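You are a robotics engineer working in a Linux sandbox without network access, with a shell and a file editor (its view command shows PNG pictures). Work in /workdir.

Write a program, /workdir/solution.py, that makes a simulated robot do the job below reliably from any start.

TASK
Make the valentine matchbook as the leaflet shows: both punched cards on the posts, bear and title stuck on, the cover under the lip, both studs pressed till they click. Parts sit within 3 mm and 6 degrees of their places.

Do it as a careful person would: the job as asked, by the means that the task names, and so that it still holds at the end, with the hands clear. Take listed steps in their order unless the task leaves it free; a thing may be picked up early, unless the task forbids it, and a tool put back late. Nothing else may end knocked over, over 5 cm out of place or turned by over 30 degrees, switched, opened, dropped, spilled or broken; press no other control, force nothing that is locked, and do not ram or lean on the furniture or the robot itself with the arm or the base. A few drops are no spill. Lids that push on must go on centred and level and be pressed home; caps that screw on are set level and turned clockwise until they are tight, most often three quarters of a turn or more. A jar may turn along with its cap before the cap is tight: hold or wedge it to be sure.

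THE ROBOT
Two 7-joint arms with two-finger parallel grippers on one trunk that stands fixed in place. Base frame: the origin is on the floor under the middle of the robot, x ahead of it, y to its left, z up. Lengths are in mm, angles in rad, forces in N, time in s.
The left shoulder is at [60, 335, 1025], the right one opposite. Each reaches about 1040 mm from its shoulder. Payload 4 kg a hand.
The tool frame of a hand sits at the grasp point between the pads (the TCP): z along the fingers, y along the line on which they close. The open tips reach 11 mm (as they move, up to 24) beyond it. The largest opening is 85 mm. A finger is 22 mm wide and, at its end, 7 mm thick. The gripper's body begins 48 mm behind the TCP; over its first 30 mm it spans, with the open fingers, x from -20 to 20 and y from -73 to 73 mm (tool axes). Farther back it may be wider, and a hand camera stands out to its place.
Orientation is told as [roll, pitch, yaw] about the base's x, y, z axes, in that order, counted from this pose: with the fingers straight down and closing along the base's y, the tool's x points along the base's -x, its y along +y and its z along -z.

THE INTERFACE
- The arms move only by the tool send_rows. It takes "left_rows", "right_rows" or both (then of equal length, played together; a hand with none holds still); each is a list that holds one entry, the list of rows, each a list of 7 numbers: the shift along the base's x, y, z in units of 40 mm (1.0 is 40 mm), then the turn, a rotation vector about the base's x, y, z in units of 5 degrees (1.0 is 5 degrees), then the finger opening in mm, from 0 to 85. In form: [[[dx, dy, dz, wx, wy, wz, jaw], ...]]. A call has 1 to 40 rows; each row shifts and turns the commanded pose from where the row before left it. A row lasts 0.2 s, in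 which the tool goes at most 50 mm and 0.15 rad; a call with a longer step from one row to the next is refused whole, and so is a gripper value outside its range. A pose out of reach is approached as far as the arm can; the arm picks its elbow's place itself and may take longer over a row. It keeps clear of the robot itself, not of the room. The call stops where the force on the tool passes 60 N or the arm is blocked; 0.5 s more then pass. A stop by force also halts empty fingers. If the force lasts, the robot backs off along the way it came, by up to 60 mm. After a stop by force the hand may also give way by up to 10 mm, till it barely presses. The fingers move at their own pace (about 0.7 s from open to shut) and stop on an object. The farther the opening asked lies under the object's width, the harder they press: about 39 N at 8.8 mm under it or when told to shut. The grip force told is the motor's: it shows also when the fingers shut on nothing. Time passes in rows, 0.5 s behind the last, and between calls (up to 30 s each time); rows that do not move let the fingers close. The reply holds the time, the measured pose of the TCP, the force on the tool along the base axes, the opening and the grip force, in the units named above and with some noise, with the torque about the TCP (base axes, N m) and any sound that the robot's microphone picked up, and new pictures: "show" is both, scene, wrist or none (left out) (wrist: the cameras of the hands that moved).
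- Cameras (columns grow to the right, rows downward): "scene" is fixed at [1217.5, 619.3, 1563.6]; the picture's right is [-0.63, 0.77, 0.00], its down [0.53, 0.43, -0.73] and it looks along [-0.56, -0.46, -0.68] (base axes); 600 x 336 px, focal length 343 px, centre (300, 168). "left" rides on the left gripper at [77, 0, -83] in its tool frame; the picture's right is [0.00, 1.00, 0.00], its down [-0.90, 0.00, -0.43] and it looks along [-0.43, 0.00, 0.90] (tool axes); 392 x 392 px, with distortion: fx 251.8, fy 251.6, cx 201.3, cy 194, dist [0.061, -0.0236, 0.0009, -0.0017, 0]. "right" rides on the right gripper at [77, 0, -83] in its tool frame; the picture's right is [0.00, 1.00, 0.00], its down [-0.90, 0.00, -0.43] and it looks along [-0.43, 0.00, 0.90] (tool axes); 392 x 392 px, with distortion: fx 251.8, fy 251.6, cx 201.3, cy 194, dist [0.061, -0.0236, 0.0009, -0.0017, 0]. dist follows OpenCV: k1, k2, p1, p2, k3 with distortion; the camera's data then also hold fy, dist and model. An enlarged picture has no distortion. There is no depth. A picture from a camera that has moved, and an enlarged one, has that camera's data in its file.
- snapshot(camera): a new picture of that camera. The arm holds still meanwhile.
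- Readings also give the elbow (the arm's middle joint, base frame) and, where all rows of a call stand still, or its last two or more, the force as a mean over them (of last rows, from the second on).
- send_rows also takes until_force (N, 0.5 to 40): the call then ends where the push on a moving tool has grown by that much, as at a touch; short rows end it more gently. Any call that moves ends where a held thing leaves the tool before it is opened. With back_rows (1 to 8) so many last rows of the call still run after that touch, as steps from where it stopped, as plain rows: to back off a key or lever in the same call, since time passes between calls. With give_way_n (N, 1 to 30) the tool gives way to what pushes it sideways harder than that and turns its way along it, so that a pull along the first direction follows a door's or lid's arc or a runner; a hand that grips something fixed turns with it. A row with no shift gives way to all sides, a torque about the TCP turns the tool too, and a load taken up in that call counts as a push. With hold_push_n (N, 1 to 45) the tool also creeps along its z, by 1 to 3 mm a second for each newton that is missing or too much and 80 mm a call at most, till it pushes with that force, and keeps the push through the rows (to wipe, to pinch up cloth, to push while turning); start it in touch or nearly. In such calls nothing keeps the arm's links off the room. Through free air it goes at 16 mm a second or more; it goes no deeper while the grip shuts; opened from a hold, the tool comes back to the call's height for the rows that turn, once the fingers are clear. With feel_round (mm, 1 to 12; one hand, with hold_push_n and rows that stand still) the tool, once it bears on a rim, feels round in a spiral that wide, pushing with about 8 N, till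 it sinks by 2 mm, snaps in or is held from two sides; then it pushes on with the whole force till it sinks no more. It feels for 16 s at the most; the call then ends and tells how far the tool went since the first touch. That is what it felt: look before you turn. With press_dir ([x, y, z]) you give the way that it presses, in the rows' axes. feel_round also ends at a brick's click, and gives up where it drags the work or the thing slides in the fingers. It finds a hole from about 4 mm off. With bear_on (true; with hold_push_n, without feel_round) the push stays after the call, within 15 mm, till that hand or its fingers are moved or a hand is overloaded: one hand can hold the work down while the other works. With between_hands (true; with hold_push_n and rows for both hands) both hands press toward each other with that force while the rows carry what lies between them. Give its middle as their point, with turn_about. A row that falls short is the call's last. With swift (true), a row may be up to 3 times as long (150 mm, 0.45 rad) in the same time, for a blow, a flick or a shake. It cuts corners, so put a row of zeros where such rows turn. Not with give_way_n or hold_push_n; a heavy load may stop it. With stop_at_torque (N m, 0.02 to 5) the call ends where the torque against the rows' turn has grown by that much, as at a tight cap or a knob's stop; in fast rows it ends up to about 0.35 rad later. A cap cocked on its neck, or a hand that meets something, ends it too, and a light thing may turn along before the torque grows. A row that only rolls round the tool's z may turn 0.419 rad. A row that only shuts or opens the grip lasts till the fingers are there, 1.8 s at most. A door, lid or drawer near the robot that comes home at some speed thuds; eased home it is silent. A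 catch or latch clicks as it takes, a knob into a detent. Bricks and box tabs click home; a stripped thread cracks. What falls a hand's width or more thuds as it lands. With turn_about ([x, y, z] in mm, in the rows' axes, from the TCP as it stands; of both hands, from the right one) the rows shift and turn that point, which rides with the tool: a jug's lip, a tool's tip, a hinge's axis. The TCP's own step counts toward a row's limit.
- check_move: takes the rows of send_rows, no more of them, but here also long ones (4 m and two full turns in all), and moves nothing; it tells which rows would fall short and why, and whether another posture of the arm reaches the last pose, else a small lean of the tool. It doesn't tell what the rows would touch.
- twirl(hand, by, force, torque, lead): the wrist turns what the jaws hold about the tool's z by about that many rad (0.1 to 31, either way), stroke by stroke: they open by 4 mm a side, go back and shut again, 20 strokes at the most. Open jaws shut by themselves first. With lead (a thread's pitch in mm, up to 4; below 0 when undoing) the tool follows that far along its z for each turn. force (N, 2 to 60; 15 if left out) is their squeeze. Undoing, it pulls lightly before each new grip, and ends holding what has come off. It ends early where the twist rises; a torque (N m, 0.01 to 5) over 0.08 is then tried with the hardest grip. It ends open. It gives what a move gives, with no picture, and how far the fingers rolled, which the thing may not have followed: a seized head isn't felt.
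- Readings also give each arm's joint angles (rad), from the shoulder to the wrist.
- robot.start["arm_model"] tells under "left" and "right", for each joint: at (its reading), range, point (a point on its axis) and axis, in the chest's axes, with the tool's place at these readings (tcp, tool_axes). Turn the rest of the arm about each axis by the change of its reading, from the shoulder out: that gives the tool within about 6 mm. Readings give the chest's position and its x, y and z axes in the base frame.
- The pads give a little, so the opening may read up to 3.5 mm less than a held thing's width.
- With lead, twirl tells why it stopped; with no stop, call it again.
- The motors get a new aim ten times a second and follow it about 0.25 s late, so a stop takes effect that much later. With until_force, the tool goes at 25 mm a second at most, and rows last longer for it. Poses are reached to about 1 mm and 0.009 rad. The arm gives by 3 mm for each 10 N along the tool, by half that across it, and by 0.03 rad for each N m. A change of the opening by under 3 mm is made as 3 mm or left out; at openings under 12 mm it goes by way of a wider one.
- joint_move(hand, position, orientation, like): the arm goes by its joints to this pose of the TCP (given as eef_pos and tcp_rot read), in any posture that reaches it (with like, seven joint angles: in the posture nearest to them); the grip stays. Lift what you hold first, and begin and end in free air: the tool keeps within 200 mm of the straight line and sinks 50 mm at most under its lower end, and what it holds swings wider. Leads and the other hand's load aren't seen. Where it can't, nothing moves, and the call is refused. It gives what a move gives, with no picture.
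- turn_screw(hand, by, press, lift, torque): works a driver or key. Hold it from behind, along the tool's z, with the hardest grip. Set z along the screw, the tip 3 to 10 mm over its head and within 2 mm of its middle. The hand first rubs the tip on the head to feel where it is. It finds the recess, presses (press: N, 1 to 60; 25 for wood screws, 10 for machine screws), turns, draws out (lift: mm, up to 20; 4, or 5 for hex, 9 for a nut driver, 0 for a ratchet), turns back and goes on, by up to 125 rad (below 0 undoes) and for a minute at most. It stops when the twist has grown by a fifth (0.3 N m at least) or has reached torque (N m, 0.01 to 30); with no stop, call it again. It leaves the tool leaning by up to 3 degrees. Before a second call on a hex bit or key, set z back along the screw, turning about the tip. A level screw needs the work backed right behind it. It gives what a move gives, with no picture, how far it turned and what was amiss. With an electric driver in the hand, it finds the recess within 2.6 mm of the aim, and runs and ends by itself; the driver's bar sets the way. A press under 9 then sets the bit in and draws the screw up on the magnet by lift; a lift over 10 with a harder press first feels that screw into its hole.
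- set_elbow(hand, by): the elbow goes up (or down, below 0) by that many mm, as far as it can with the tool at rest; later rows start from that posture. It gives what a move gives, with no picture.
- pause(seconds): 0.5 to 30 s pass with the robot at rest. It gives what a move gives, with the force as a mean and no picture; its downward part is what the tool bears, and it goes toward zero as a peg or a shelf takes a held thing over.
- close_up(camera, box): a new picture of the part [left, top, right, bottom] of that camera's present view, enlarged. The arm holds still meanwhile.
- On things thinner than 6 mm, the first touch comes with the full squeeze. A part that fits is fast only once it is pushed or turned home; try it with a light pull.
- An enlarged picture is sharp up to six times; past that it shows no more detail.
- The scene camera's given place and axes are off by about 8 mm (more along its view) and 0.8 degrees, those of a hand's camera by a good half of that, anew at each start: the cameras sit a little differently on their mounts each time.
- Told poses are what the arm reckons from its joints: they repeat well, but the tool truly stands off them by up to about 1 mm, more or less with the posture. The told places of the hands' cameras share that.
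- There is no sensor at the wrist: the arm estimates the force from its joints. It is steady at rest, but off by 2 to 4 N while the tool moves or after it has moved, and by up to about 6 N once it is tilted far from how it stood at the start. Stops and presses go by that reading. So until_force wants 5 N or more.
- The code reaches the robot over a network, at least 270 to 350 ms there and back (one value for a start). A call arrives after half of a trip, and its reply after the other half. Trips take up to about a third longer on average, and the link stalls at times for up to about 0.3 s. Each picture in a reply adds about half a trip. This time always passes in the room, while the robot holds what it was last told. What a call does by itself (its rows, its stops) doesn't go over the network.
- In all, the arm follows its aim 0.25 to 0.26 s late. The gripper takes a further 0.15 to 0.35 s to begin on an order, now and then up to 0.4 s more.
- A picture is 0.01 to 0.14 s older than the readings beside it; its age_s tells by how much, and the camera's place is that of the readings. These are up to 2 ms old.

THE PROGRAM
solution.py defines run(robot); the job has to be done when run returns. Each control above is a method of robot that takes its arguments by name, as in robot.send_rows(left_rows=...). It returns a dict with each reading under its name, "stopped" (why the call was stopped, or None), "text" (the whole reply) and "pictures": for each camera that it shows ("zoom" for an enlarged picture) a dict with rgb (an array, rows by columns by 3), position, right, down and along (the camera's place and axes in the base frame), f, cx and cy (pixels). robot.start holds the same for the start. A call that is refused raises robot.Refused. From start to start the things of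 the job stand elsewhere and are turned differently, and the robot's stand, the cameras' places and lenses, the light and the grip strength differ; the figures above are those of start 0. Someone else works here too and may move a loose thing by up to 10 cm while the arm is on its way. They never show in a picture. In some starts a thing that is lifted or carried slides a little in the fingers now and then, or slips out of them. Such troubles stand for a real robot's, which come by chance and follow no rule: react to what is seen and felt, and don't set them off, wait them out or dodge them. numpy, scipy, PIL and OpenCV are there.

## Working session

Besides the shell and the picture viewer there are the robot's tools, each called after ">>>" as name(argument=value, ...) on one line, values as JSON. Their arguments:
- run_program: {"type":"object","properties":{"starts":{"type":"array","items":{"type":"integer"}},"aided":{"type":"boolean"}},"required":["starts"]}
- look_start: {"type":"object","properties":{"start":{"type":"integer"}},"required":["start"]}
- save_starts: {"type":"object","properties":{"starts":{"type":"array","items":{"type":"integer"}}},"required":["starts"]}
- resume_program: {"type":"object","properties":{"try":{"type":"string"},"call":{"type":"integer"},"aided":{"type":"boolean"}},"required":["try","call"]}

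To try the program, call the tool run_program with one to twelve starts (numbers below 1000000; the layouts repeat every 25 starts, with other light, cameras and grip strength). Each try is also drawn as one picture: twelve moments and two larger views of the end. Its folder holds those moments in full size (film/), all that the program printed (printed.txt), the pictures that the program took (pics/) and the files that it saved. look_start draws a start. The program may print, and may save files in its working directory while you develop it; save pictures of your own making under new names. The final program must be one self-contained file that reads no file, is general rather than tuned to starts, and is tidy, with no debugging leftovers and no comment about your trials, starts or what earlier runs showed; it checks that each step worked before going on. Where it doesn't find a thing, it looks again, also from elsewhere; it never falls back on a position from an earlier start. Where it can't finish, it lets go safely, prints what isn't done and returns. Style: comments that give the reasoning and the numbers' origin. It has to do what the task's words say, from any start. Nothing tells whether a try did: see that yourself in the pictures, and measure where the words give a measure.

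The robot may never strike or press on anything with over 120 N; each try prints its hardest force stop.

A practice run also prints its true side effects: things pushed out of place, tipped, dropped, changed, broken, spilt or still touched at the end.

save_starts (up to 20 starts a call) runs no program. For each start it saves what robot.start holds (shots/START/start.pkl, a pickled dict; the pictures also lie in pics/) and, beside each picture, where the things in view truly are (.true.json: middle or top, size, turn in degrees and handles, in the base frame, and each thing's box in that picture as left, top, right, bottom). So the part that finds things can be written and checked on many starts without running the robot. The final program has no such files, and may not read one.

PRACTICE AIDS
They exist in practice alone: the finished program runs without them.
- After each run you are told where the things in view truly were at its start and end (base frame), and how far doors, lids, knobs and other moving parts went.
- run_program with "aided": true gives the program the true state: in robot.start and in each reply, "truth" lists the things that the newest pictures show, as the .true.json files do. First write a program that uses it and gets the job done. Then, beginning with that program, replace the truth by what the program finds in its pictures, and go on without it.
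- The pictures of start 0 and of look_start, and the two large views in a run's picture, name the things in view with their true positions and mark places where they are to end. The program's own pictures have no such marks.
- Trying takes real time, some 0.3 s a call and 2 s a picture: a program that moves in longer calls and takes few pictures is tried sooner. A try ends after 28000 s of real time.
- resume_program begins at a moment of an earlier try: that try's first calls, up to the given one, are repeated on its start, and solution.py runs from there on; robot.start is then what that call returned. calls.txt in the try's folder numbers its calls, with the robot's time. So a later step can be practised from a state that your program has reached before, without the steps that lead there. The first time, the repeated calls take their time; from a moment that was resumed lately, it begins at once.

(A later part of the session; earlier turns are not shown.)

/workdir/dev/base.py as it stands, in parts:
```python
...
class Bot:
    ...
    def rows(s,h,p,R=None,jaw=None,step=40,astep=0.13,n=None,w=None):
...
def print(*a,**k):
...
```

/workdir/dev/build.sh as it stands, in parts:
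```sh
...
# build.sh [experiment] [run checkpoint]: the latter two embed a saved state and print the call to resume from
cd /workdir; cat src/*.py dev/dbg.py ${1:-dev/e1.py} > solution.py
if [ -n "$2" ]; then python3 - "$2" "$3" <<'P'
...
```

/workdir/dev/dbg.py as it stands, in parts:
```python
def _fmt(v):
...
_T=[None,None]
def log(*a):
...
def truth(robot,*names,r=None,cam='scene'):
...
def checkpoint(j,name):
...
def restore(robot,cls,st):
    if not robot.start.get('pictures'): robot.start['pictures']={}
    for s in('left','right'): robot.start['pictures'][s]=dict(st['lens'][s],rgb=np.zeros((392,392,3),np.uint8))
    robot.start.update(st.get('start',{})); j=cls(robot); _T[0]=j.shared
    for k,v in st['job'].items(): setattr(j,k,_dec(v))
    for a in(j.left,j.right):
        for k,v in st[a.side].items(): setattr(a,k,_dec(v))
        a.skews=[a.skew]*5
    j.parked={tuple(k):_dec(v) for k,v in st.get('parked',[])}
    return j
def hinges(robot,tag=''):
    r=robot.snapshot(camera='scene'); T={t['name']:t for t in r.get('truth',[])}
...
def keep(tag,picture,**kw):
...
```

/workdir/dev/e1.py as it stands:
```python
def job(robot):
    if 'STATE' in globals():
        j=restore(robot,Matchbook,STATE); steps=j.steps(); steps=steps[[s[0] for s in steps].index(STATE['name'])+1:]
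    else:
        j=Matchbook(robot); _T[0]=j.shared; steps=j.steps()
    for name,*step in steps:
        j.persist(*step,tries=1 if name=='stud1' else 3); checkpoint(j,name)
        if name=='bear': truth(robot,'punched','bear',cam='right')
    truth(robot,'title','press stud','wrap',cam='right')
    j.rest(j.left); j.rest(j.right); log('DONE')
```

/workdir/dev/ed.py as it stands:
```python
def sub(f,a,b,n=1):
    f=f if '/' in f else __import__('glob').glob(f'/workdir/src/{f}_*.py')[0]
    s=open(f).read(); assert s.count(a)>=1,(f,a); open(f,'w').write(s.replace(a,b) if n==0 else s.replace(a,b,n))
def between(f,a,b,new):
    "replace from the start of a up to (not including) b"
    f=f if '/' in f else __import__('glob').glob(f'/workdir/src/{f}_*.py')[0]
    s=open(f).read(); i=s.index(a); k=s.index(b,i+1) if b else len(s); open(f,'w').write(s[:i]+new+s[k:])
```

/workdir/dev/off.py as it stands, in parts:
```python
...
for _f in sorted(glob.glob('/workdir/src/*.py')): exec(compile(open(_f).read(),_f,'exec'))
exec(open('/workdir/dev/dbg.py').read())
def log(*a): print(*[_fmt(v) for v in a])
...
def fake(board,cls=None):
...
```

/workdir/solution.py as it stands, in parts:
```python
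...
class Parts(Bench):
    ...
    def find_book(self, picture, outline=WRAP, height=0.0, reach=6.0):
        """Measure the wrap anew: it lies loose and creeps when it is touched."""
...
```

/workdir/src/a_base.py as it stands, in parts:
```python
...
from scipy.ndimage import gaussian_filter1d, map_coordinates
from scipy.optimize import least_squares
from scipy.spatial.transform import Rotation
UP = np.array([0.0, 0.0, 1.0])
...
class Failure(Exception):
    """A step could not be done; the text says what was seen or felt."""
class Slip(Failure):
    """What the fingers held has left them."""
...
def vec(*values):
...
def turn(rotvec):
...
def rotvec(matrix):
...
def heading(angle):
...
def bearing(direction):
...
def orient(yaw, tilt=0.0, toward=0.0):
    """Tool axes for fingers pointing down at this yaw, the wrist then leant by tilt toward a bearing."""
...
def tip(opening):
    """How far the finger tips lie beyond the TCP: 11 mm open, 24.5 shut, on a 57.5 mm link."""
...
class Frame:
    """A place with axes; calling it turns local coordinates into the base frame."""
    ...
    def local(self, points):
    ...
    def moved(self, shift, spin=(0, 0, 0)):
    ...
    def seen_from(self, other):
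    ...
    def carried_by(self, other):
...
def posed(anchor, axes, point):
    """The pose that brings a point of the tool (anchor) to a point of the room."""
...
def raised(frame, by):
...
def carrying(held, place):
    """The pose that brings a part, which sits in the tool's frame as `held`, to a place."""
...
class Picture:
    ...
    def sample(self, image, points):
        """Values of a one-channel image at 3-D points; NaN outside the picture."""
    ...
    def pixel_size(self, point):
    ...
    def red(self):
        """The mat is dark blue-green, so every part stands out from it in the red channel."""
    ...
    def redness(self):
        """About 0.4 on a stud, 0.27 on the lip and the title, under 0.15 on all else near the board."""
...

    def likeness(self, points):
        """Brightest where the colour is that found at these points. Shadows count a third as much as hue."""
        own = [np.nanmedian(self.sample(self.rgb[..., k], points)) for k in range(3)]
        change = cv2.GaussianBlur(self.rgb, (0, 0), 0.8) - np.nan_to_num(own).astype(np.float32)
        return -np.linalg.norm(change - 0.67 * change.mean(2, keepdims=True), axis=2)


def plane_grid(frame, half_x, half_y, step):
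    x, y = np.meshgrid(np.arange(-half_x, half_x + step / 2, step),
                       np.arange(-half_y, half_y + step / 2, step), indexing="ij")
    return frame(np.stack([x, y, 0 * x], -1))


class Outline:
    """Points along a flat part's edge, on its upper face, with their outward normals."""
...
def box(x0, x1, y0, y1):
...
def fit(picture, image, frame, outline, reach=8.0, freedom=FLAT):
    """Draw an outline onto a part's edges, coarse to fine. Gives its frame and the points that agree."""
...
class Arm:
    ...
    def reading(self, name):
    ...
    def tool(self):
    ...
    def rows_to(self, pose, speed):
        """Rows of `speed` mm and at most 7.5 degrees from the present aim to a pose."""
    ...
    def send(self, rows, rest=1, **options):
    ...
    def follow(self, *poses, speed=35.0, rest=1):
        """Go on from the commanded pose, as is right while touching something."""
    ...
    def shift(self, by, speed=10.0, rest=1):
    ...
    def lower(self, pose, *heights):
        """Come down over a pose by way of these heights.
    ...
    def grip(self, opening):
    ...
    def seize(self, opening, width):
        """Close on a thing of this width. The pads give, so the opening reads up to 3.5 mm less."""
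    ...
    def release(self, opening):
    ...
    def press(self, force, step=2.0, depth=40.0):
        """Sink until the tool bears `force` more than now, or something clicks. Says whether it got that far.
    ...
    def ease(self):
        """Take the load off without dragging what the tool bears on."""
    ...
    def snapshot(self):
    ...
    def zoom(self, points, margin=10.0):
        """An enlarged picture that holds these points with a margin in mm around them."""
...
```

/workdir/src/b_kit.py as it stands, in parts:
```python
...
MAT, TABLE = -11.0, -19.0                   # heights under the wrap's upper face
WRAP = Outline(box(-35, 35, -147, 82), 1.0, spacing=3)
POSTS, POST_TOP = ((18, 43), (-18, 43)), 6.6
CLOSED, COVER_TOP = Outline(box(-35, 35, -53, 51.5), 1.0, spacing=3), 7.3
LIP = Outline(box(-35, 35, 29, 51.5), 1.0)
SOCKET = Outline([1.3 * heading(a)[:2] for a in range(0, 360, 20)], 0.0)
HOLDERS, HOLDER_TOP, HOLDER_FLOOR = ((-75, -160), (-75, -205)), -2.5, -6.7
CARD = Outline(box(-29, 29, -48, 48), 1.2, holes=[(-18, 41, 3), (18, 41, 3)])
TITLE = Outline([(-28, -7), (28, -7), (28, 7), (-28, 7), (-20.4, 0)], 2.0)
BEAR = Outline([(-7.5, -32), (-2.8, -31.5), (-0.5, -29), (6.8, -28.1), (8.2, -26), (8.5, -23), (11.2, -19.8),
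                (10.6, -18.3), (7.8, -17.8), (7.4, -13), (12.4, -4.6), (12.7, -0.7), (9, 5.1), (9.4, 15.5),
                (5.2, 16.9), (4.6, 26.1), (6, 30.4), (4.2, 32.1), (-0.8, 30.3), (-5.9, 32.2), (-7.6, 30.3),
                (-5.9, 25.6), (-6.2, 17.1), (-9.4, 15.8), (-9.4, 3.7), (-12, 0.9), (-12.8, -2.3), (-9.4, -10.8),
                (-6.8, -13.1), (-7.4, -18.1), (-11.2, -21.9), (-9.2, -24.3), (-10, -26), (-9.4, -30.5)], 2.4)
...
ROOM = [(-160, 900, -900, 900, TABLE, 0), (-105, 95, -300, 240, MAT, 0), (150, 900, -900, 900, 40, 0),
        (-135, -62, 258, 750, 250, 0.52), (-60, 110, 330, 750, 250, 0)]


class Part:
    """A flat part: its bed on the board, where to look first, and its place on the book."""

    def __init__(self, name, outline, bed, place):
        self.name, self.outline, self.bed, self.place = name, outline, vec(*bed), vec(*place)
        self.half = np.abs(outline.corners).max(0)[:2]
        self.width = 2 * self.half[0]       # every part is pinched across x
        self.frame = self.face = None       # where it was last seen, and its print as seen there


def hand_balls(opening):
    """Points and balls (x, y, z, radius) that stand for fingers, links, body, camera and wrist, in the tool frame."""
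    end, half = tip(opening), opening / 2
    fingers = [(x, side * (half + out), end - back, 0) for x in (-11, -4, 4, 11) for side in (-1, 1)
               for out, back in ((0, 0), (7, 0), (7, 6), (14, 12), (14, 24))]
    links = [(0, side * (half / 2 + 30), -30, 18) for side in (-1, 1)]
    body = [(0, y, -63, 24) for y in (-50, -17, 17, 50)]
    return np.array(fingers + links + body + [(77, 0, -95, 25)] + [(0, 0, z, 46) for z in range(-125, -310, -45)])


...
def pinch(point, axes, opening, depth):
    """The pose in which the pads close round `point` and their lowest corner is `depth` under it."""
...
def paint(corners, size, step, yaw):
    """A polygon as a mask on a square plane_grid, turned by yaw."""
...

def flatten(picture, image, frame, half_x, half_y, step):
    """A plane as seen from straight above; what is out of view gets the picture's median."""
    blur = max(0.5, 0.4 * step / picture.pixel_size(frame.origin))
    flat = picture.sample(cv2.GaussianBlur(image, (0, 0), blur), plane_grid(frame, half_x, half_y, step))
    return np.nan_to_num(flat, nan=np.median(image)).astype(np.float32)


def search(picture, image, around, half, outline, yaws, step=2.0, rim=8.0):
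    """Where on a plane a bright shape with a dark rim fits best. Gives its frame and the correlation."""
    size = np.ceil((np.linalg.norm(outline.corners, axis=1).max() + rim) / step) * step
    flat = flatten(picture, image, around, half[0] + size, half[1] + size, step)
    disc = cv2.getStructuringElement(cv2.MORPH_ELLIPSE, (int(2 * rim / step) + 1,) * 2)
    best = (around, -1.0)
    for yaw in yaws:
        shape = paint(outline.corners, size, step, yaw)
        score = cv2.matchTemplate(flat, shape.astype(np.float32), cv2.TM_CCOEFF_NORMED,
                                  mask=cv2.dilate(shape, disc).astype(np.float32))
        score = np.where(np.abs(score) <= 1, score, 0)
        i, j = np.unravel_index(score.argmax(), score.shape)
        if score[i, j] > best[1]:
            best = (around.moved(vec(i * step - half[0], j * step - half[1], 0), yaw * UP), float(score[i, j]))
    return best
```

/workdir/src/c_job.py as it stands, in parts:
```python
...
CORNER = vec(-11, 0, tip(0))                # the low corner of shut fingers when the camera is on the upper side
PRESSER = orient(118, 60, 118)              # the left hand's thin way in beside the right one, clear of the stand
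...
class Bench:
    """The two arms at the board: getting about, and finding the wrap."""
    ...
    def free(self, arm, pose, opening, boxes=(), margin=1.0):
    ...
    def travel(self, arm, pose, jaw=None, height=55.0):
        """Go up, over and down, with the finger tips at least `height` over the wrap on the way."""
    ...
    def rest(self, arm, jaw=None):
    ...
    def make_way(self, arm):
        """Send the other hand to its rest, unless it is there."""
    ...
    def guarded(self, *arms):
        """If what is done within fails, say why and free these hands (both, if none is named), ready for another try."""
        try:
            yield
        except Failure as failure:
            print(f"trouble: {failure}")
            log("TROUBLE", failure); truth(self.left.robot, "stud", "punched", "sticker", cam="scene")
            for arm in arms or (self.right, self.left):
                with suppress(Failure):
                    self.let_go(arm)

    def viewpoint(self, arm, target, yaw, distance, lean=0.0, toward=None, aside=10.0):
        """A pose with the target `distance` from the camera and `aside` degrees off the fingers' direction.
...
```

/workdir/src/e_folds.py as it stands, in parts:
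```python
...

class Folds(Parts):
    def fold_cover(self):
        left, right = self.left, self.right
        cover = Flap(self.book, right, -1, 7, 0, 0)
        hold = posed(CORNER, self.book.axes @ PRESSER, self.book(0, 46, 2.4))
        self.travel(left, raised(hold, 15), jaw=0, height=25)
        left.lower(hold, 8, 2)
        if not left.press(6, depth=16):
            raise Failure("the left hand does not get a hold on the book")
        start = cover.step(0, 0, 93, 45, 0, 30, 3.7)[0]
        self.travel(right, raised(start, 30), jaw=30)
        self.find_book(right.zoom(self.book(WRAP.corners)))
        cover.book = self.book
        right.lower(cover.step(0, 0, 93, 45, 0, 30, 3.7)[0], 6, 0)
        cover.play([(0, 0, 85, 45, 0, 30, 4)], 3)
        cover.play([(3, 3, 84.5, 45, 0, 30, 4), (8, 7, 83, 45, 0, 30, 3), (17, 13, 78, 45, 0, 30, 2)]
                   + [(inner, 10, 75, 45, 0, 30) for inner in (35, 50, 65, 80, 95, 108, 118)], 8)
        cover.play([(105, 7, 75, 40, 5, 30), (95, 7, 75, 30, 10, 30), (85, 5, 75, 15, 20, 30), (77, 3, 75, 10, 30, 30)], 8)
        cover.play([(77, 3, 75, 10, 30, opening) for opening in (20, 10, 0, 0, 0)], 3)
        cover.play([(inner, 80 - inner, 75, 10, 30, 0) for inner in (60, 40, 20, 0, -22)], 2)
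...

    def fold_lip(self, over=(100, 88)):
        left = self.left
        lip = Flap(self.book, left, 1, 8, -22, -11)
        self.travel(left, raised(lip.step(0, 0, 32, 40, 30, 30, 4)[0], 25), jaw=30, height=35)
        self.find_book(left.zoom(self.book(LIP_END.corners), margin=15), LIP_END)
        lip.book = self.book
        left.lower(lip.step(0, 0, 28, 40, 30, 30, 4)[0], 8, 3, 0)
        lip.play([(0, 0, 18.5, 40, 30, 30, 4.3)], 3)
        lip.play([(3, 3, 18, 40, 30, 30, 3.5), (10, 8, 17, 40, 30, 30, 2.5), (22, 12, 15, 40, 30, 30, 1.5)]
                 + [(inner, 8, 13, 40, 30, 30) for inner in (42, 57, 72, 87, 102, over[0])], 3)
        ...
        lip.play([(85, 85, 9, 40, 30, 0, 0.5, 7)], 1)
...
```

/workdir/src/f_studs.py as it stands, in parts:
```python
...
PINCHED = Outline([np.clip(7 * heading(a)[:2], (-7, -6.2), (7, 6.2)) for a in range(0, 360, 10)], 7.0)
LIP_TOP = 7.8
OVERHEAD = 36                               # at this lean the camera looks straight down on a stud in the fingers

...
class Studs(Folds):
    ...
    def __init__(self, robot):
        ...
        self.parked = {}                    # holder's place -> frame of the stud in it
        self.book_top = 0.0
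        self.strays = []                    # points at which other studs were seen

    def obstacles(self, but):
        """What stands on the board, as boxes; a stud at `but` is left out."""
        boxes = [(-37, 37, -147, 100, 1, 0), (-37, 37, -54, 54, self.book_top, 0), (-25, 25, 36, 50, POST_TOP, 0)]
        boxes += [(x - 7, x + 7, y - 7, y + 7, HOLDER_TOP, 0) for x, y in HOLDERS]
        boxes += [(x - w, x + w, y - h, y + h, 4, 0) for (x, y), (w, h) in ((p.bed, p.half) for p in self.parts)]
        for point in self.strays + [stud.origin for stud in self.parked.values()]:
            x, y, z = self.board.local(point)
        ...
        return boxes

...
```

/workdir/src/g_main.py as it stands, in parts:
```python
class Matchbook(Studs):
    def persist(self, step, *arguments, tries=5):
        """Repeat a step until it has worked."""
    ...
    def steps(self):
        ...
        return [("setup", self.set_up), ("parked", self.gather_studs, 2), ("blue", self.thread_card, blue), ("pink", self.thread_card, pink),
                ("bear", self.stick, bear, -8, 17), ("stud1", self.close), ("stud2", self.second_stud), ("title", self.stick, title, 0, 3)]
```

```bash
cd /workdir; cp -r src /tmp/src_043; python3 - <<'E'
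import sys; sys.path.insert(0,'dev')
from ed import *
sub('e','def fold_lip(self, over=(100, 88)):','def fold_lip(self, over=(118, 85)):')
sub('a','from scipy.optimize import least_squares','from scipy.optimize import least_squares, linprog')
between('a','    def likeness(self, points):','def plane_grid','''    def colour(self, points):
        return np.nan_to_num([np.nanmedian(self.sample(self.rgb[..., k], points)) for k in range(3)])

    def likeness(self, colour):
        """Brightest where the picture has this colour. Shadows count a third as much as hue."""
        change = cv2.GaussianBlur(self.rgb, (0, 0), 0.8) - colour.astype(np.float32)
        return -np.linalg.norm(change - 0.67 * change.mean(2, keepdims=True), axis=2)


''')
between('b','class Part:','def hand_balls','''# What stands on the board, in the same form: the plinth under the wrap, the parts' beds, the stud holders.
FIXTURES = [(-31, 31, -115, 62, -1, 0), (20, 50, 152, 218, 1, 0), (20, 50, -278, -212, 1, 0),
            (-65, -55, 152, 188, 1, 0), (-75, -44, -269, -261, 1, 0)]
FIXTURES += [(x - 7, x + 7, y - 7, y + 7, HOLDER_TOP, 0) for x, y in HOLDERS]


def bounds(points):
    """The box under these points."""
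    (x0, y0, _), (x1, y1, top) = np.min(points, 0), np.max(points, 0)
    return x0, x1, y0, y1, top, 0


def heights(boxes, points):
    """How high the boxes stand at each point."""
    x0, x1, y0, y1, top, _ = np.transpose(boxes)
    x, y = points[:, :1], points[:, 1:2]
    return np.where((x0 <= x) & (x <= x1) & (y0 <= y) & (y <= y1), top, TABLE).max(1)


''')
sub('b','''0.52), (-60, 110, 330, 750, 250, 0)]


# What''','''0.52), (-60, 110, 330, 750, 250, 0)]
# What''')
between('b','def flatten(',None,'''def flatten(picture, image, frame, half_x, half_y, step):
    """A plane as seen from straight above; what is out of view gets the picture's median."""
    blur = max(0.5, 0.4 * step / picture.pixel_size(frame.origin))
    grid = plane_grid(frame, half_x, half_y, step)
    return cv2.merge([np.nan_to_num(picture.sample(channel, grid), nan=np.median(channel)).astype(np.float32)
                      for channel in cv2.split(cv2.GaussianBlur(image, (0, 0), blur))])


def search(picture, image, around, half, outline, yaws, step=2.0, rim=8.0, face=None):
    """Where on a plane a bright shape with a dark rim fits best. Gives its frame and the correlation.

    With a face (an earlier picture and the shape's frame in it), its print is looked for instead.
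    """
    size = np.ceil((np.linalg.norm(outline.corners, axis=1).max() + rim) / step) * step
    flat = flatten(picture, image, around, half[0] + size, half[1] + size, step)
    disc = cv2.getStructuringElement(cv2.MORPH_ELLIPSE, (int(2 * rim / step) + 1,) * 2)
    best = (around, -1.0)
    for yaw in yaws:
        shape = paint(outline.corners, size, step, yaw).astype(np.float32)
        model = flatten(face[0], face[0].rgb, face[1].moved((0, 0, 0), -yaw * UP), size, size, step) if face else shape
        score = cv2.matchTemplate(flat, model, cv2.TM_CCOEFF_NORMED, mask=cv2.dilate(shape, disc))
        score = np.where(np.abs(score) <= 1, score, 0)
        i, j = np.unravel_index(score.argmax(), score.shape)
        if score[i, j] > best[1]:
            best = (around.moved(vec(i * step - half[0], j * step - half[1], 0), yaw * UP), float(score[i, j]))
    return best


class Part:
    """A flat part, pinched across x. Its bed is given on the board, its place on the book."""

    def __init__(self, name, outline, bed, place):
        self.name, self.outline, self.place = name, outline, vec(*place)
        self.bed = vec(*bed, outline.thickness + 1)
        self.half = np.abs(outline.corners).max(0)[:2]
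        self.width = 2 * self.half[0]
        self.area = np.pad(2.0 * np.argwhere(paint(outline.corners, 50, 2, 0)) - 50, ((0, 0), (0, 1)))
        self.frame = None                   # where it was last known to lie
        self.face = None                    # the picture in which it was first found, and its frame there
        self.lost = False

    def spot(self, picture, around, half, yaws, step):
        """Its rough place and a score. Before its face is known, it has to stand out from the dark mat."""
        return search(picture, picture.red(), around, half, self.outline, yaws, step, 4)

    def see(self, picture, guess):
        """Its exact place near a guess, and a score."""
        frame, agree = fit(picture, picture.red(), guess, self.outline, 3, vec(9, 9, 0.3, 0.1, 0.1, 9))
        return frame, agree.mean()


class Card(Part):
    depth, least_depth = 3.8, 3.0           # how far the finger tips should, and must, get under its upper face

    def grips(self):
        """Points along y and leans; upright and near the middle if the room allows."""
        return [(y, lean) for ys in ((-10, -20, -33), (5, 20, 33, -38, 38)) for lean in range(0, 50, 10) for y in ys]

    def spot(self, picture, around, half, yaws, step):
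        if self.face is None:
            return super().spot(picture, around, half, yaws, step)
        colour = self.face[0].colour(self.face[1](self.area))
        return search(picture, picture.likeness(colour), around, half, CARD, yaws, step, 4)

    def see(self, picture, guess, freedom=vec(9, 9, 0.3, 0.5, 0.5, 9), reach=3):
        colour = picture.colour(plane_grid(guess.moved((0, 22, 0)), 20, 12, 2))      # an end that no finger hides
        frame, agree = fit(picture, picture.likeness(colour), guess, CARD, reach, freedom)
        log("card", frame.seen_from(guess), rotvec(frame.seen_from(guess).axes), agree.mean())
        return frame, agree.mean()


class Sticker(Part):
    """It is pinched at `hold` along y and pinned down at `pin`. It is thick enough to be taken off a bare top."""

    def __init__(self, name, outline, bed, place, hold, pin):
        super().__init__(name, outline, bed, place)
        self.hold, self.pin = hold, pin
        self.depth, self.least_depth = outline.thickness + 1.2, outline.thickness - 0.8
        self.pressed = False

    def grips(self):
        return [(self.hold, 45)]            # so far over, the hand leaves room for the other

    def spot(self, picture, around, half, yaws, step):
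        if self.face is None:
            return super().spot(picture, around, half, yaws, step)
        return search(picture, picture.rgb, around, half, self.outline, yaws, step, 0, self.face)

    def see(self, picture, guess):
        if self.face is None:
            return super().see(picture, guess)
        frame, score = self.spot(picture, guess, (8, 8), np.arange(-12, 12.1, 0.75), 0.5)
        log("print", frame.seen_from(guess), score)
        return frame, score
''')
E
cat > src/d_parts.py <<'E'


# ---------------------------------------------------------------- cards and stickers

PITCH = 4.5     # a card is threaded holes first: at this slope they reach the bottom with the finger tips


class Book(Bench):
    """Keeping track of the book, which lies loose and creeps when it is touched, and of what lies about."""

    def __init__(self, robot):
        super().__init__(robot)
        self.closed = False
        self.parts = [Card("blue card", CARD, bed=(35, 185), place=(0, 2, 1.2)),
                      Card("pink card", CARD, bed=(35, -245), place=(0, 2, 2.4)),
                      Sticker("bear", BEAR, bed=(-60, 168), place=(0, -7.5, 4.8), hold=-8, pin=17),
                      Sticker("title", TITLE, bed=(-60, -265), place=(0, -35, 9), hold=0, pin=3)]

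    def set_up(self):
        super().set_up()
        for part in self.parts:
            part.frame = self.board.moved(part.bed)

    def things(self, but=None):
        """Boxes for all that a part may lie on or a finger run into, in the board's frame."""
        body, top = (CLOSED, COVER_TOP) if self.closed else (WRAP, 0)
        half, post_top = (7, STUD_TOP) if self.closed else (3, POST_TOP)
        shapes = [self.book(body.corners + top * UP)]
        shapes += [self.book([(x - half, y - half, post_top), (x + half, y + half, post_top)]) for x, y in POSTS]
        shapes += [part.frame(part.outline.corners) for part in self.parts if part is not but]
        return ROOM[:2] + FIXTURES + [bounds(self.board.local(points)) for points in shapes]

    def move_book(self, frame):
        self.book = Frame(vec(*frame.origin[:2], self.book.origin[2]), frame.level().axes)

    def fit_book(self, picture, outline=WRAP, height=0.0, reach=6.0):
        frame, agree = fit(picture, picture.red(), raised(self.book, height), outline, reach, vec(5, 5, 0.2, 0.05, 0.05, 3))
        log("book", raised(frame, -height).seen_from(self.board), agree.sum())
        if agree.sum() < 25:
            raise Failure("the wrap is no longer where it was")
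        self.move_book(frame)

    def measure_book(self, arm):
        """From where the hand stands. The plinth is as bright as the shut book, so its red lip gives the start."""
        if self.closed:
            picture = arm.zoom(self.book(CLOSED.corners), margin=20)
            self.move_book(fit(picture, picture.redness(), raised(self.book, COVER_TOP), LIP, 4)[0])
            self.fit_book(picture, CLOSED, COVER_TOP, reach=2.5)
        else:
            self.fit_book(arm.zoom(self.book(WRAP.corners), margin=20))

    def look_at_book(self):
        """Find the book within 10 cm of where it was, in a view that no hand hides."""
        arm = self.right
        self.make_way(arm)
        self.travel(arm, self.viewpoint(arm, self.book(0, 0 if self.closed else -30, 0), -90, 270, 25, -90, aside=25), jaw=85)
        picture = arm.snapshot()
        image, outline, height = (picture.redness(), LIP, COVER_TOP) if self.closed else (picture.red(), WRAP, 0)
        frame, score = search(picture, image, raised(self.book, height), (100, 100), outline, range(-21, 22, 3))
        log("book coarse", frame.seen_from(self.board), score)
        if score > 0.55:                    # else a fallen part spoils its shape, and its edges have to tell
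            self.move_book(frame)
        self.measure_book(arm)
        truth(arm.robot, "wrap", cam="right")

    def see_socket(self, picture, x, reach=5):
        """The dark mouth of the post at x."""
        socket, score = search(picture, -picture.red(), self.book.moved((x, 43, POST_TOP)), (3, reach), SOCKET, [0], 0.1, 0.7)
        log("socket", self.book.local(socket.origin), score)
        if score < 0.55:
            raise Failure("a post's mouth is not to be seen")
        return socket

    def find_posts(self, picture):
        """The wrap's sides give its turn; the posts themselves, which matter most, its place."""
        self.fit_book(picture)
        a, b = (self.book.local(self.see_socket(picture, x).origin) - (x, 43, POST_TOP) for x in (18, -18))
        if np.linalg.norm(a - b) > 1.5:
            raise Failure("the posts are not to be made out")
        self.book = self.book.moved((a + b) / 2)

    def hold_book(self):
        """The left hand bears on the book between the posts."""
        spot = self.book(0, 46, 0)
        hold = posed(CORNER, self.book.axes @ PRESSER, spot + 2.4 * UP)
        self.travel(self.left, raised(hold, 15), jaw=0, height=25)
        self.left.lower(hold, 8, 2)
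        if not self.left.press(6, depth=16):
            raise Failure("the left hand does not get a hold on the book")

    def lift_left(self):
        """Take the left hand off the book without dragging it."""
        self.left.ease()
        self.left.shift(12 * UP, speed=3, rest=0)
        self.left.shift(self.book.axes @ vec(-20, 35, 25))


class Fetching(Book):
    """Finding a flat part and taking it, on its bed or wherever it has come to lie."""

    def look_down(self, arm, point, distance):
        """With the camera straight above, a thing's place in the picture does not depend on its height."""
        toward = bearing(arm.shoulder - point)
        self.make_way(arm)
        self.travel(arm, self.viewpoint(arm, point, toward, distance, 25, toward, aside=25), jaw=85)

    def rests(self, part, frame):
        """The ways in which a part can rest here: as low as the ground allows, or tipped over a near edge."""
        frame = frame.level()
        points = self.board.local(frame(part.area))
        rise = heights(self.things(part), points) + part.outline.thickness - points[:, 2]
        plane = np.column_stack([np.ones(len(points)), part.area[:, :2]])
        solutions = [linprog([1, *weight], -plane, -rise, bounds=(None, None)).x
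                     for weight in ((0, 0), (3, 0), (-3, 0), (0, 3), (0, -3))]
        for z, along_x, along_y in dict.fromkeys(tuple(solution.round(3)) for solution in solutions):
            yield frame.moved(z * UP, np.degrees(np.arctan([along_y, -along_x, 0])))

    def find_part(self, part):
        """Look over the board piece by piece, beginning between the part's last place and the book."""
        arm = part.face[0].arm if part.face else self.right     # the cameras differ in colour
        middle = self.board.local(part.frame.origin)[1] / 2
        for y in sorted(range(-300, 201, 100), key=lambda y: abs(y - middle)):
            around = self.board.moved((-15, y, -2))
            self.look_down(arm, around.origin, 280)
            picture = arm.zoom(around([(-110, -110, 0), (110, 110, 0), (110, -110, 0), (-110, 110, 0)]), margin=10)
            frame, score = part.spot(picture, around, (120, 90), range(-180, 180, 5), 1.5)
            log("spotted", part.name, y, frame.seen_from(self.board), score); keep("tile", picture, frame=frame)
            if score > 0.5:
                self.look_down(arm, frame.origin, 170)
                picture = arm.zoom(frame(part.outline.corners), margin=25)
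                frame = part.spot(picture, frame, (12, 12), range(-10, 11, 2), 1)[0]
                guesses = [rest for end in (0, 180) for rest in self.rests(part, frame.moved((0, 0, 0), end * UP))]
                frame, score = max((part.see(picture, guess) for guess in guesses), key=lambda seen: seen[1])
                log("found", part.name, frame.seen_from(self.board), rotvec(frame.level().axes.T @ frame.axes), score); keep("found", picture, frame=frame)
                truth(arm.robot, part.name.split()[0] + " p", "padded " + part.name, cam=arm.side)
                if score > 0.6:
                    part.frame, part.lost = frame, False
                    return
        raise Failure(f"the {part.name} is nowhere to be seen")

    def choose_grip(self, part, frame, grips, end):
        """The first grip (arm, point, axes, opening) that has room at the part and can bring it to `end`."""
        boxes = self.things(part)
        arms = [(self.right, -90)] + [(self.left, 90)] * isinstance(part, Card)
        for depth, spare, (y, lean), (arm, toward) in itertools.product((part.depth, part.least_depth), (12, 5), grips, arms):
            point, axes, opening = vec(0, y, 0), orient(-90, lean, toward), part.width + spare
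            start, goal = (pinch(f(point), f.axes @ axes, part.width, depth) for f in (frame, end))
            if (all(self.free(arm, raised(start, up), jaw, boxes, 0.3) for up, jaw in ((0, part.width), (0, opening), (25, opening)))
                    and all(self.free(arm, raised(goal, up), opening) for up in (0, 25))):
                return arm, point, axes, opening
        return None

    def pick(self, part, arm, point, axes, opening):
        """Pinch a part by its edges and lift it. Gives its frame in the tool's."""
        def pose():
            return pinch(part.frame(point), part.frame.axes @ axes, part.width, part.depth)

        part.lost = True                    # until it is seen in its place
        self.make_way(arm)
        self.travel(arm, raised(pose(), 25), jaw=opening)
        picture = arm.zoom(part.frame(part.outline.corners), margin=12)
        frame, likeness = part.spot(picture, part.frame, (10, 10), range(-8, 9, 4), 1)
        frame, score = part.see(picture, frame)
        log("locate", part.name, frame.seen_from(self.board), likeness, score)
        if min(likeness, score) < 0.45:
            raise Failure(f"the {part.name} is not where it was")
        part.frame, part.face = frame, part.face or (picture, frame)
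        arm.lower(pose(), 8, 3, 0)
        arm.seize(part.width - 3, part.width)
        log("gripped", arm.side, point, arm.reading("grip_width"), arm.reading("grasp_force"), arm.tool.origin - pose().origin, arm.reading("ft_force"))
        held = part.frame.seen_from(arm.tool)
        arm.shift(15 * UP, speed=5)
        return held

    def plan_slide(self, part, end):
        """The shortest drag and turn after which the part still lies flat and can be pinched."""
        boxes, start = self.things(part), part.frame
        level = self.board.local(start.origin)[2] - part.outline.thickness
        middle = np.array([min(12, part.half.min()) * heading(a) for a in range(0, 360, 45)])
        for spin, distance, angle in itertools.product((0, 45, -45, 90, -90), range(15, 150, 8), range(0, 360, 10)):
            way = distance * heading(angle)
            path = [Frame(start.origin + t * way, start.axes) for t in np.linspace(0.2, 1, 5)]
            path += [Frame(path[-1].origin, turn(t * spin * UP) @ start.axes) for t in (0.5, 1)]
            if (heights(boxes, self.board.local(path[-1](middle))).min() > level - 2
                    and all(heights(boxes, self.board.local(f(part.area[::3]))).max() < level + 1 for f in path)
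                    and self.choose_grip(part, path[-1], [grip for grip in part.grips() if grip[1] % 20 < 10], end)):
                return path
        raise Failure(f"no hand can take the {part.name} as it lies")

    def slide(self, part, path):
        """Drag a part by the finger tips, set behind its middle so that they stay over firm ground."""
        arm, jaw = self.right, max(2 * part.half.min() - 30, 0)
        way = part.frame.local(path[-1].origin)
        spot = vec(*-way[:2] / np.linalg.norm(way) * np.maximum(part.half - 20, 0), 0)
        pose = posed(vec(-11, 0, tip(jaw)), self.board.axes @ orient(-90, 45, -90), part.frame(spot))
        on_book = np.all(np.abs(self.book.local(part.frame.origin) - (0, -32, 0)) < (35, 115, 6))
        part.lost = True
        self.make_way(arm)
        self.travel(arm, raised(pose, 25), jaw=jaw)
        if on_book:
            self.hold_book()
        arm.lower(pose, 6, 2)
        arm.press(3, step=1, depth=10)
        touch = arm.aim.seen_from(part.frame)
        arm.follow(*[touch.carried_by(frame) for frame in path], speed=5)
        log("slid", path[-1].seen_from(self.board), arm.reading("ft_force"))
        arm.shift(20 * UP, speed=4)
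        part.frame = path[-1]
        if on_book:
            self.lift_left()
            self.look_at_book()

    def return_to_bed(self, part, grip):
        arm, held = grip[0], self.pick(part, *grip)
        part.frame = self.board.moved(part.bed)
        self.travel(arm, carrying(held, raised(part.frame, 12)), height=15)
        arm.lower(carrying(held, part.frame), 5, 0)
        arm.release(part.width + 12)
        arm.shift(25 * UP, speed=4)

    def take(self, part, end):
        """Get hold of a part so that it can be brought to `end`. Gives the arm and the part's frame in the tool's."""
        upright = [(y, lean) for lean in (0, 20, -20) for y in dict(part.grips())]
        for _ in range(4):
            if part.lost:
                self.find_part(part)
            if grip := self.choose_grip(part, part.frame, part.grips(), end):
                return grip[0], self.pick(part, *grip)
            if grip := self.choose_grip(part, part.frame, upright, self.board.moved(part.bed)):
                self.return_to_bed(part, grip)
            else:
                self.slide(part, self.plan_slide(part, end))
        raise Failure(f"the {part.name} cannot be brought to where a hand can take it")


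class Placing(Fetching):
    """Putting the flat parts on the book."""

    def misplacement(self, part):
        """How far a part lies off its place, as a share of what is allowed."""
        error = part.frame.seen_from(self.book.moved(part.place))
        log("misplaced", part.name, error)
        return max(np.linalg.norm(error.origin) / 3, np.linalg.norm(rotvec(error.axes)) / 6)

    def thread_card(self, part):
        def place(height, back=0.0):
            """The card with its holes' upper rims at this height over the posts' feet."""
            return self.book.moved((0, 43 - back, height), (-PITCH, 0, 0)).moved((0, -41, 0))

        def look():
            return arm.zoom(self.book([(x, y, 4) for x in (-35, 35) for y in (15, 82)]), margin=5)

        def card():
            return held.carried_by(arm.tool)

        arm, held = self.take(part, place(POST_TOP))
        for _ in range(6):
            # High up the card hides the wrap, and its edges show against the dark mat.
            self.travel(arm, carrying(held, place(45)), height=25)
            held = part.see(arm.zoom(card()(CARD.corners)), card(), vec(1, 5, 2, 4, 2, 1), 5)[0].seen_from(arm.tool)
            # Just short of the posts, one picture holds both them and the holes.
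            arm.lower(carrying(held, place(POST_TOP + 3, back=14)), 6, 0)
            picture = look()
            self.find_posts(picture)
            held = part.see(picture, card(), vec(2, 3, 0.05, 0.05, 0.5, 1), 2)[0].seen_from(arm.tool)
            arm.lower(carrying(held, place(POST_TOP + 2)), 5, 3, 1.5, 0)
            log("above", self.book.local(card()(0, 41, 0)))
            arm.shift(-4.5 * UP, speed=1)
            holes = self.book.local(part.see(look(), card(), vec(2, 0.1, 0.05, 5, 0.5, 1), 2)[0](0, 41, 0))
            log("holes", holes)
            if holes[2] < POST_TOP - 0.7:
                break
            arm.shift(10 * UP, speed=3)
        else:
            raise Failure(f"the {part.name} does not go onto the posts")
        arm.release(part.width + 7)
        arm.shift(25 * UP, speed=8)
        picture = arm.zoom(self.book([(x, y, 0) for x in (-35, 35) for y in (-46, 82)]), margin=5)
        self.fit_book(picture)
        part.frame, score = part.see(picture, self.book.moved(part.place), vec(2, 3, 1, 5, 1, 2), 2)
        if score < 0.3 or self.misplacement(part) > 1:
            raise Failure(f"the {part.name} lies off its place")
        part.frame, part.lost = self.book.moved(part.place), False

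    def stick(self, part):
        """The right hand brings a sticker. Its glue clings to fingers, so the left pins it down before they open."""
        def place():
            return self.book.moved(part.place)

        def see(guess):
            frame, score = part.see(arm.zoom(place()(part.outline.corners), margin=20), guess)
            if score < 0.6:
                raise Failure(f"the {part.name} is not over its place")
            return frame

        def pin(x, y, z):
            return posed(CORNER, self.book.axes @ PRESSER, place()(x, part.pin + y, z))

        arm, gap = self.right, 1.6          # the finger tips reach 1.2 mm under the sticker
        self.look_at_book()
        if part.lost:
            self.find_part(part)
        if self.misplacement(part) < 0.6:   # it has fallen just right
            self.rest(arm)
            self.travel(self.left, pin(0, 0, 15), jaw=0, height=25)
            self.left.lower(pin(0, 0, 0), 8, 2)
            self.left.press(4, step=1)
        else:
            held = self.take(part, place())[1]
            self.travel(arm, carrying(held, raised(place(), 12)), height=12)
            self.measure_book(arm)
            self.travel(self.left, pin(-20, 40, 30), jaw=0)
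            held = see(held.carried_by(arm.tool)).seen_from(arm.tool)
            arm.lower(carrying(held, place()), 8, 4, gap)
            log("lowered", place().local(held.carried_by(arm.tool).origin), arm.reading("ft_force"))
            self.left.lower(pin(0, 0, gap), 12, 2)
            self.left.press(4, step=1)
            log("pinned", place().local(self.left.tool(CORNER)), self.left.reading("ft_force"), arm.reading("ft_force"))
            arm.release(part.width + 10)
            arm.shift(self.book.axes @ vec(0, -15, 25), speed=5)
        self.left.press(3, step=1)
        log("pressed", place().local(self.left.tool(CORNER)), self.left.reading("ft_force"))
        self.lift_left()
        self.look_at_book()
        part.frame, part.lost = see(place()), False
        if self.misplacement(part) > 1:     # pulling it off again would spoil the book
            print(f"not done: the {part.name} has stuck a little off its place")
E
python3 - <<'E'
import sys; sys.path.insert(0,'/workdir/dev')
from ed import *
sub('b','LIP = Outline(box(-35, 35, 29, 51.5), 1.0)','LIP, LIP_TOP, STUD_TOP = Outline(box(-35, 35, 29, 51.5), 1.0), 7.8, 17.0')
sub('b','        self.pressed = False\n','')
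sub('f','LIP_TOP = 7.8\n','')
sub('e','class Folds(Parts):','class Folds(Placing):')
sub('e','self.find_book(','self.fit_book(',0)
between('e','        hold = posed(CORNER','        start = cover.step','        self.hold_book()\n')
sub('f','        self.book_top = 0.0\n','')
between('f','        boxes = [(-37, 37, -147, 100, 1, 0)','        for point in self.strays +','''        boxes = [(x0 - 2, x1 + 2, y0 - 2, y1 + 2, top + 0.5, 0) for x0, x1, y0, y1, top, _ in self.things()[2:]]
''')
sub('g','("bear", self.stick, bear, -8, 17)','("bear", self.stick, bear)')
sub('g','("title", self.stick, title, 0, 3)','("title", self.stick, title)')
E
grep -n "stud" /workdir/runs/043_start7/log.txt | tail -3 | cut -c1-200
```

```text
116:588.8    HINGE stud 2 spine None cover 91.8 foot 89.8 lip 88.9 | [689.0, -80.0, 768.0] y180.0 t0
117:588.8 CHECKPOINT stud2
138:667.4    TRUE red press stud:[671, -37, 780] y-146.0 t0 | red press stud:[707, -37, 780] y-33.0 t0 | title sticker:[689, -114, 777] y180.0 t0 | wrap foot fold:90.9 | wrap front cover:90.9 | wrap l
```

```bash
cd /workdir; cat > dev/drop.py <<'E'
import random
DROPS={}
_travel=Bench.travel
def _t(self,arm,pose,jaw=None,height=55.0):
    name=getattr(self,'now',None)
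    if arm.source is not None and DROPS.get(name):
        f=DROPS[name].pop(0); here=arm.tool; level=self.board.origin[2]+height+24
        a=raised(here,max(0,level-here.origin[2])); b=raised(pose,max(0,level-pose.origin[2]))
        arm.aim=arm.tool; rows=arm.rows_to(a,35); more=arm.rows_to(b,35*0.6); n=max(1,int(round(len(more)*f)))
        rows+=more[:n]
        for r in rows[-2:]: r[6]=min(85,arm.jaw+25)
        arm.jaw=min(85,arm.jaw+25)
        try: arm.send(rows,rest=3)
        except Slip: pass
        arm.source=None; arm.aim=arm.tool
        raise Slip(f'forced drop {name} {f:.2f}')
    _travel(self,arm,pose,jaw,height)
Bench.travel=_t
E
cat dev/drop.py > dev/e3.py; cat >> dev/e3.py <<'E'
def job(robot):
    j=Matchbook(robot); _T[0]=j.shared
    rnd=random.Random(int(abs(robot.start['right_eef_pos'][0])*100))
    for name,*step in j.steps():
        if name in('parked','stud1','stud2','title'): continue
        j.now=name
        if name!='setup': DROPS[name]=[rnd.uniform(.15,.4),rnd.uniform(.25,.5),rnd.uniform(.3,.7),rnd.uniform(.5,1)]
        try: j.persist(*step,tries=7)
        except Failure as e: log('GAVE UP',name)
        checkpoint(j,name)
    truth(robot,'punched','bear',cam='right')
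    j.rest(j.left); j.rest(j.right); log('DONE')
E
python3 - <<'E'
import sys; sys.path.insert(0,'/workdir/dev')
from ed import *
sub('dev/dbg.py',"    return j\n","""    names=['setup','parked','blue','pink','bear','cover','lip','stud1','stud2','title']
    for p,n in zip(j.parts,('blue','pink','bear','title')):
        p.frame=j.book.moved(p.place) if names.index(st['name'])>=names.index(n) else j.board.moved(p.bed)
    return j
""")
sub('c','''truth(self.left.robot, "stud", "punched", "sticker", cam="scene")''','''truth(self.left.robot, *(["stud"] if getattr(self,'now','stud').startswith(('stud','park')) else ["punched", "padded"]), cam="scene")''')
sub('dev/e1.py','        j.persist(','        j.now=name; j.persist(')
E
dev/build.sh dev/e3.py; python3 - <<'E'
exec(open('/workdir/dev/off.py').read())
import time
j=fake((640,-30,768.7),Matchbook)
for p in j.parts: p.frame=j.board.moved(p.bed)
blue,pink,bear,title=j.parts
def end(p): return j.book.moved(p.place)
for p in j.parts:
    g=j.choose_grip(p,p.frame,p.grips(),end(p)); print(p.name,g[0].side,g[1],g[3])
for p,pts in((pink,[(30,-181),(20,-140),(12,-100),(0,-20)]),(blue,[(25,130),(15,90),(5,30),(0,-12)]),(bear,[(-55,150),(-45,110),(-35,80),(-18,40),(0,0)])):
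  for xy in pts:
    t=time.time()
    for r in j.rests(p,j.board.moved((*xy,0))):
        g=j.choose_grip(p,r,p.grips(),end(p)); p0=p.frame
        print(p.name,_fmt(r.seen_from(j.board)),g and (g[0].side,g[1][1],g[3],round(np.degrees(np.arccos(-g[2][2,2])))),round(time.time()-t,2))
        if not g:
            p.frame=r
            try: print('   slide',_fmt(j.plan_slide(p,end(p))[-1].seen_from(j.board)),round(time.time()-t,2))
            except Failure as e: print(e,round(time.time()-t,2))
            p.frame=p0
E
```

```text
blue card left [  0. -10.   0.] 70.0
pink card right [  0. -10.   0.] 70.0
bear right [ 0. -8.  0.] 37.6
title right [0. 0. 0.] 68.0
pink card <[30.0, -181.0, 1.8] y0.00 t0.7> ('right', np.float64(-10.0), np.float64(70.0), 0) 0.05
pink card <[20.0, -140.0, 1.2] y0.00 t0.0> ('right', np.float64(-20.0), np.float64(70.0), 0) 0.04
pink card <[12.0, -100.0, 1.2] y0.00 t0.0> None 0.12
   slide <[-0.99, -107.5, 1.2] y0.00 t0.0> 0.98
pink card <[0.0, -20.0, 1.2] y0.00 t0.0> None 0.13
   slide <[0.0, -107.0, 1.2] y0.00 t0.0> 4.98
blue card <[25.0, 130.0, 1.89] y0.00 t0.8> ('left', np.float64(-10.0), np.float64(70.0), 0) 0.03
blue card <[15.0, 90.0, -0.37] y0.00 t11.1> ('left', np.float64(-33.0), np.float64(70.0), 10) 0.03
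blue card <[5.0, 30.0, 6.66] y0.00 t6.5> ('right', np.float64(-10.0), np.float64(70.0), 0) 0.03
blue card <[0.0, -12.0, 1.2] y0.00 t0.0> None 0.09
   slide <[0.0, -107.0, 1.2] y0.00 t0.0> 4.57
bear <[-55.0, 150.0, 2.67] y1.81 t22.5> ('right', np.float64(-8.0), np.float64(37.6), 45) 0.02
bear <[-55.0, 150.0, 3.4] y0.00 t45.0> None 0.03
no hand can take the bear as it lies 0.34
bear <[-55.0, 150.0, 2.69] y0.00 t19.4> ('right', np.float64(-8.0), np.float64(37.6), 45) 0.34
bear <[-55.0, 150.0, 3.4] y0.00 t0.0> ('right', np.float64(-8.0), np.float64(37.6), 45) 0.34
bear <[-45.0, 110.0, -8.6] y0.00 t0.0> ('right', np.float64(-8.0), np.float64(37.6), 45) 0.02
bear <[-35.0, 80.0, 2.4] y0.00 t0.0> ('right', np.float64(-8.0), np.float64(37.6), 45) 0.02
bear <[-35.0, 80.0, 2.4] y0.00 t42.5> None 0.02
no hand can take the bear as it lies 0.35
bear <[-35.0, 80.0, 3.13] y0.00 t20.2> ('right', np.float64(-8.0), np.float64(37.6), 45) 0.35
bear <[-18.0, 40.0, 9.0] y0.00 t0.0> ('right', np.float64(-8.0), np.float64(37.6), 45) 0.02
bear <[-18.0, 40.0, 10.32] y0.00 t33.4> None 0.02
no hand can take the bear as it lies 0.23
bear <[-18.0, 40.0, 10.32] y0.00 t33.4> None 0.23
no hand can take the bear as it lies 0.48
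bear <[-18.0, 40.0, 9.0] y0.00 t11.6> ('right', np.float64(-8.0), np.float64(37.6), 45) 0.48
bear <[0.0, 0.0, 2.4] y0.00 t0.0> ('right', np.float64(-8.0), np.float64(37.6), 45) 0.02
```

```bash
cd /workdir; python3 - <<'E'
import sys; sys.path.insert(0,'/workdir/dev')
from ed import *
sub('b','def heights(boxes, points):','''def grown(boxes, sideways, upward):
    return np.add(boxes, (-sideways, sideways, -sideways, sideways, upward, 0)).tolist()


def heights(boxes, points):''')
sub('d','''        boxes = self.things(part)
        arms''','''        boxes = grown(self.things(part), 1.5, 0)
        arms''')
sub('f','[(x0 - 2, x1 + 2, y0 - 2, y1 + 2, top + 0.5, 0) for x0, x1, y0, y1, top, _ in self.things()[2:]]','grown(self.things()[2:], 2, 0.5)')
sub('d','[grip for grip in part.grips() if grip[1] % 20 < 10]','part.grips()[:9]')
sub('d','''        level = self.board.local(start.origin)[2] - part.outline.thickness
''','''        level = self.board.local(start.origin)[2] - part.outline.thickness
        easy = [(y, lean) for y, lean in part.grips() if abs(y) == 20 or len(part.grips()) == 1][:6]
''')
sub('d','''        easy = [(y, lean) for y, lean in part.grips() if abs(y) == 20 or len(part.grips()) == 1][:6]
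''','')
E
dev/build.sh dev/e3.py
```

```text
(no output)
```

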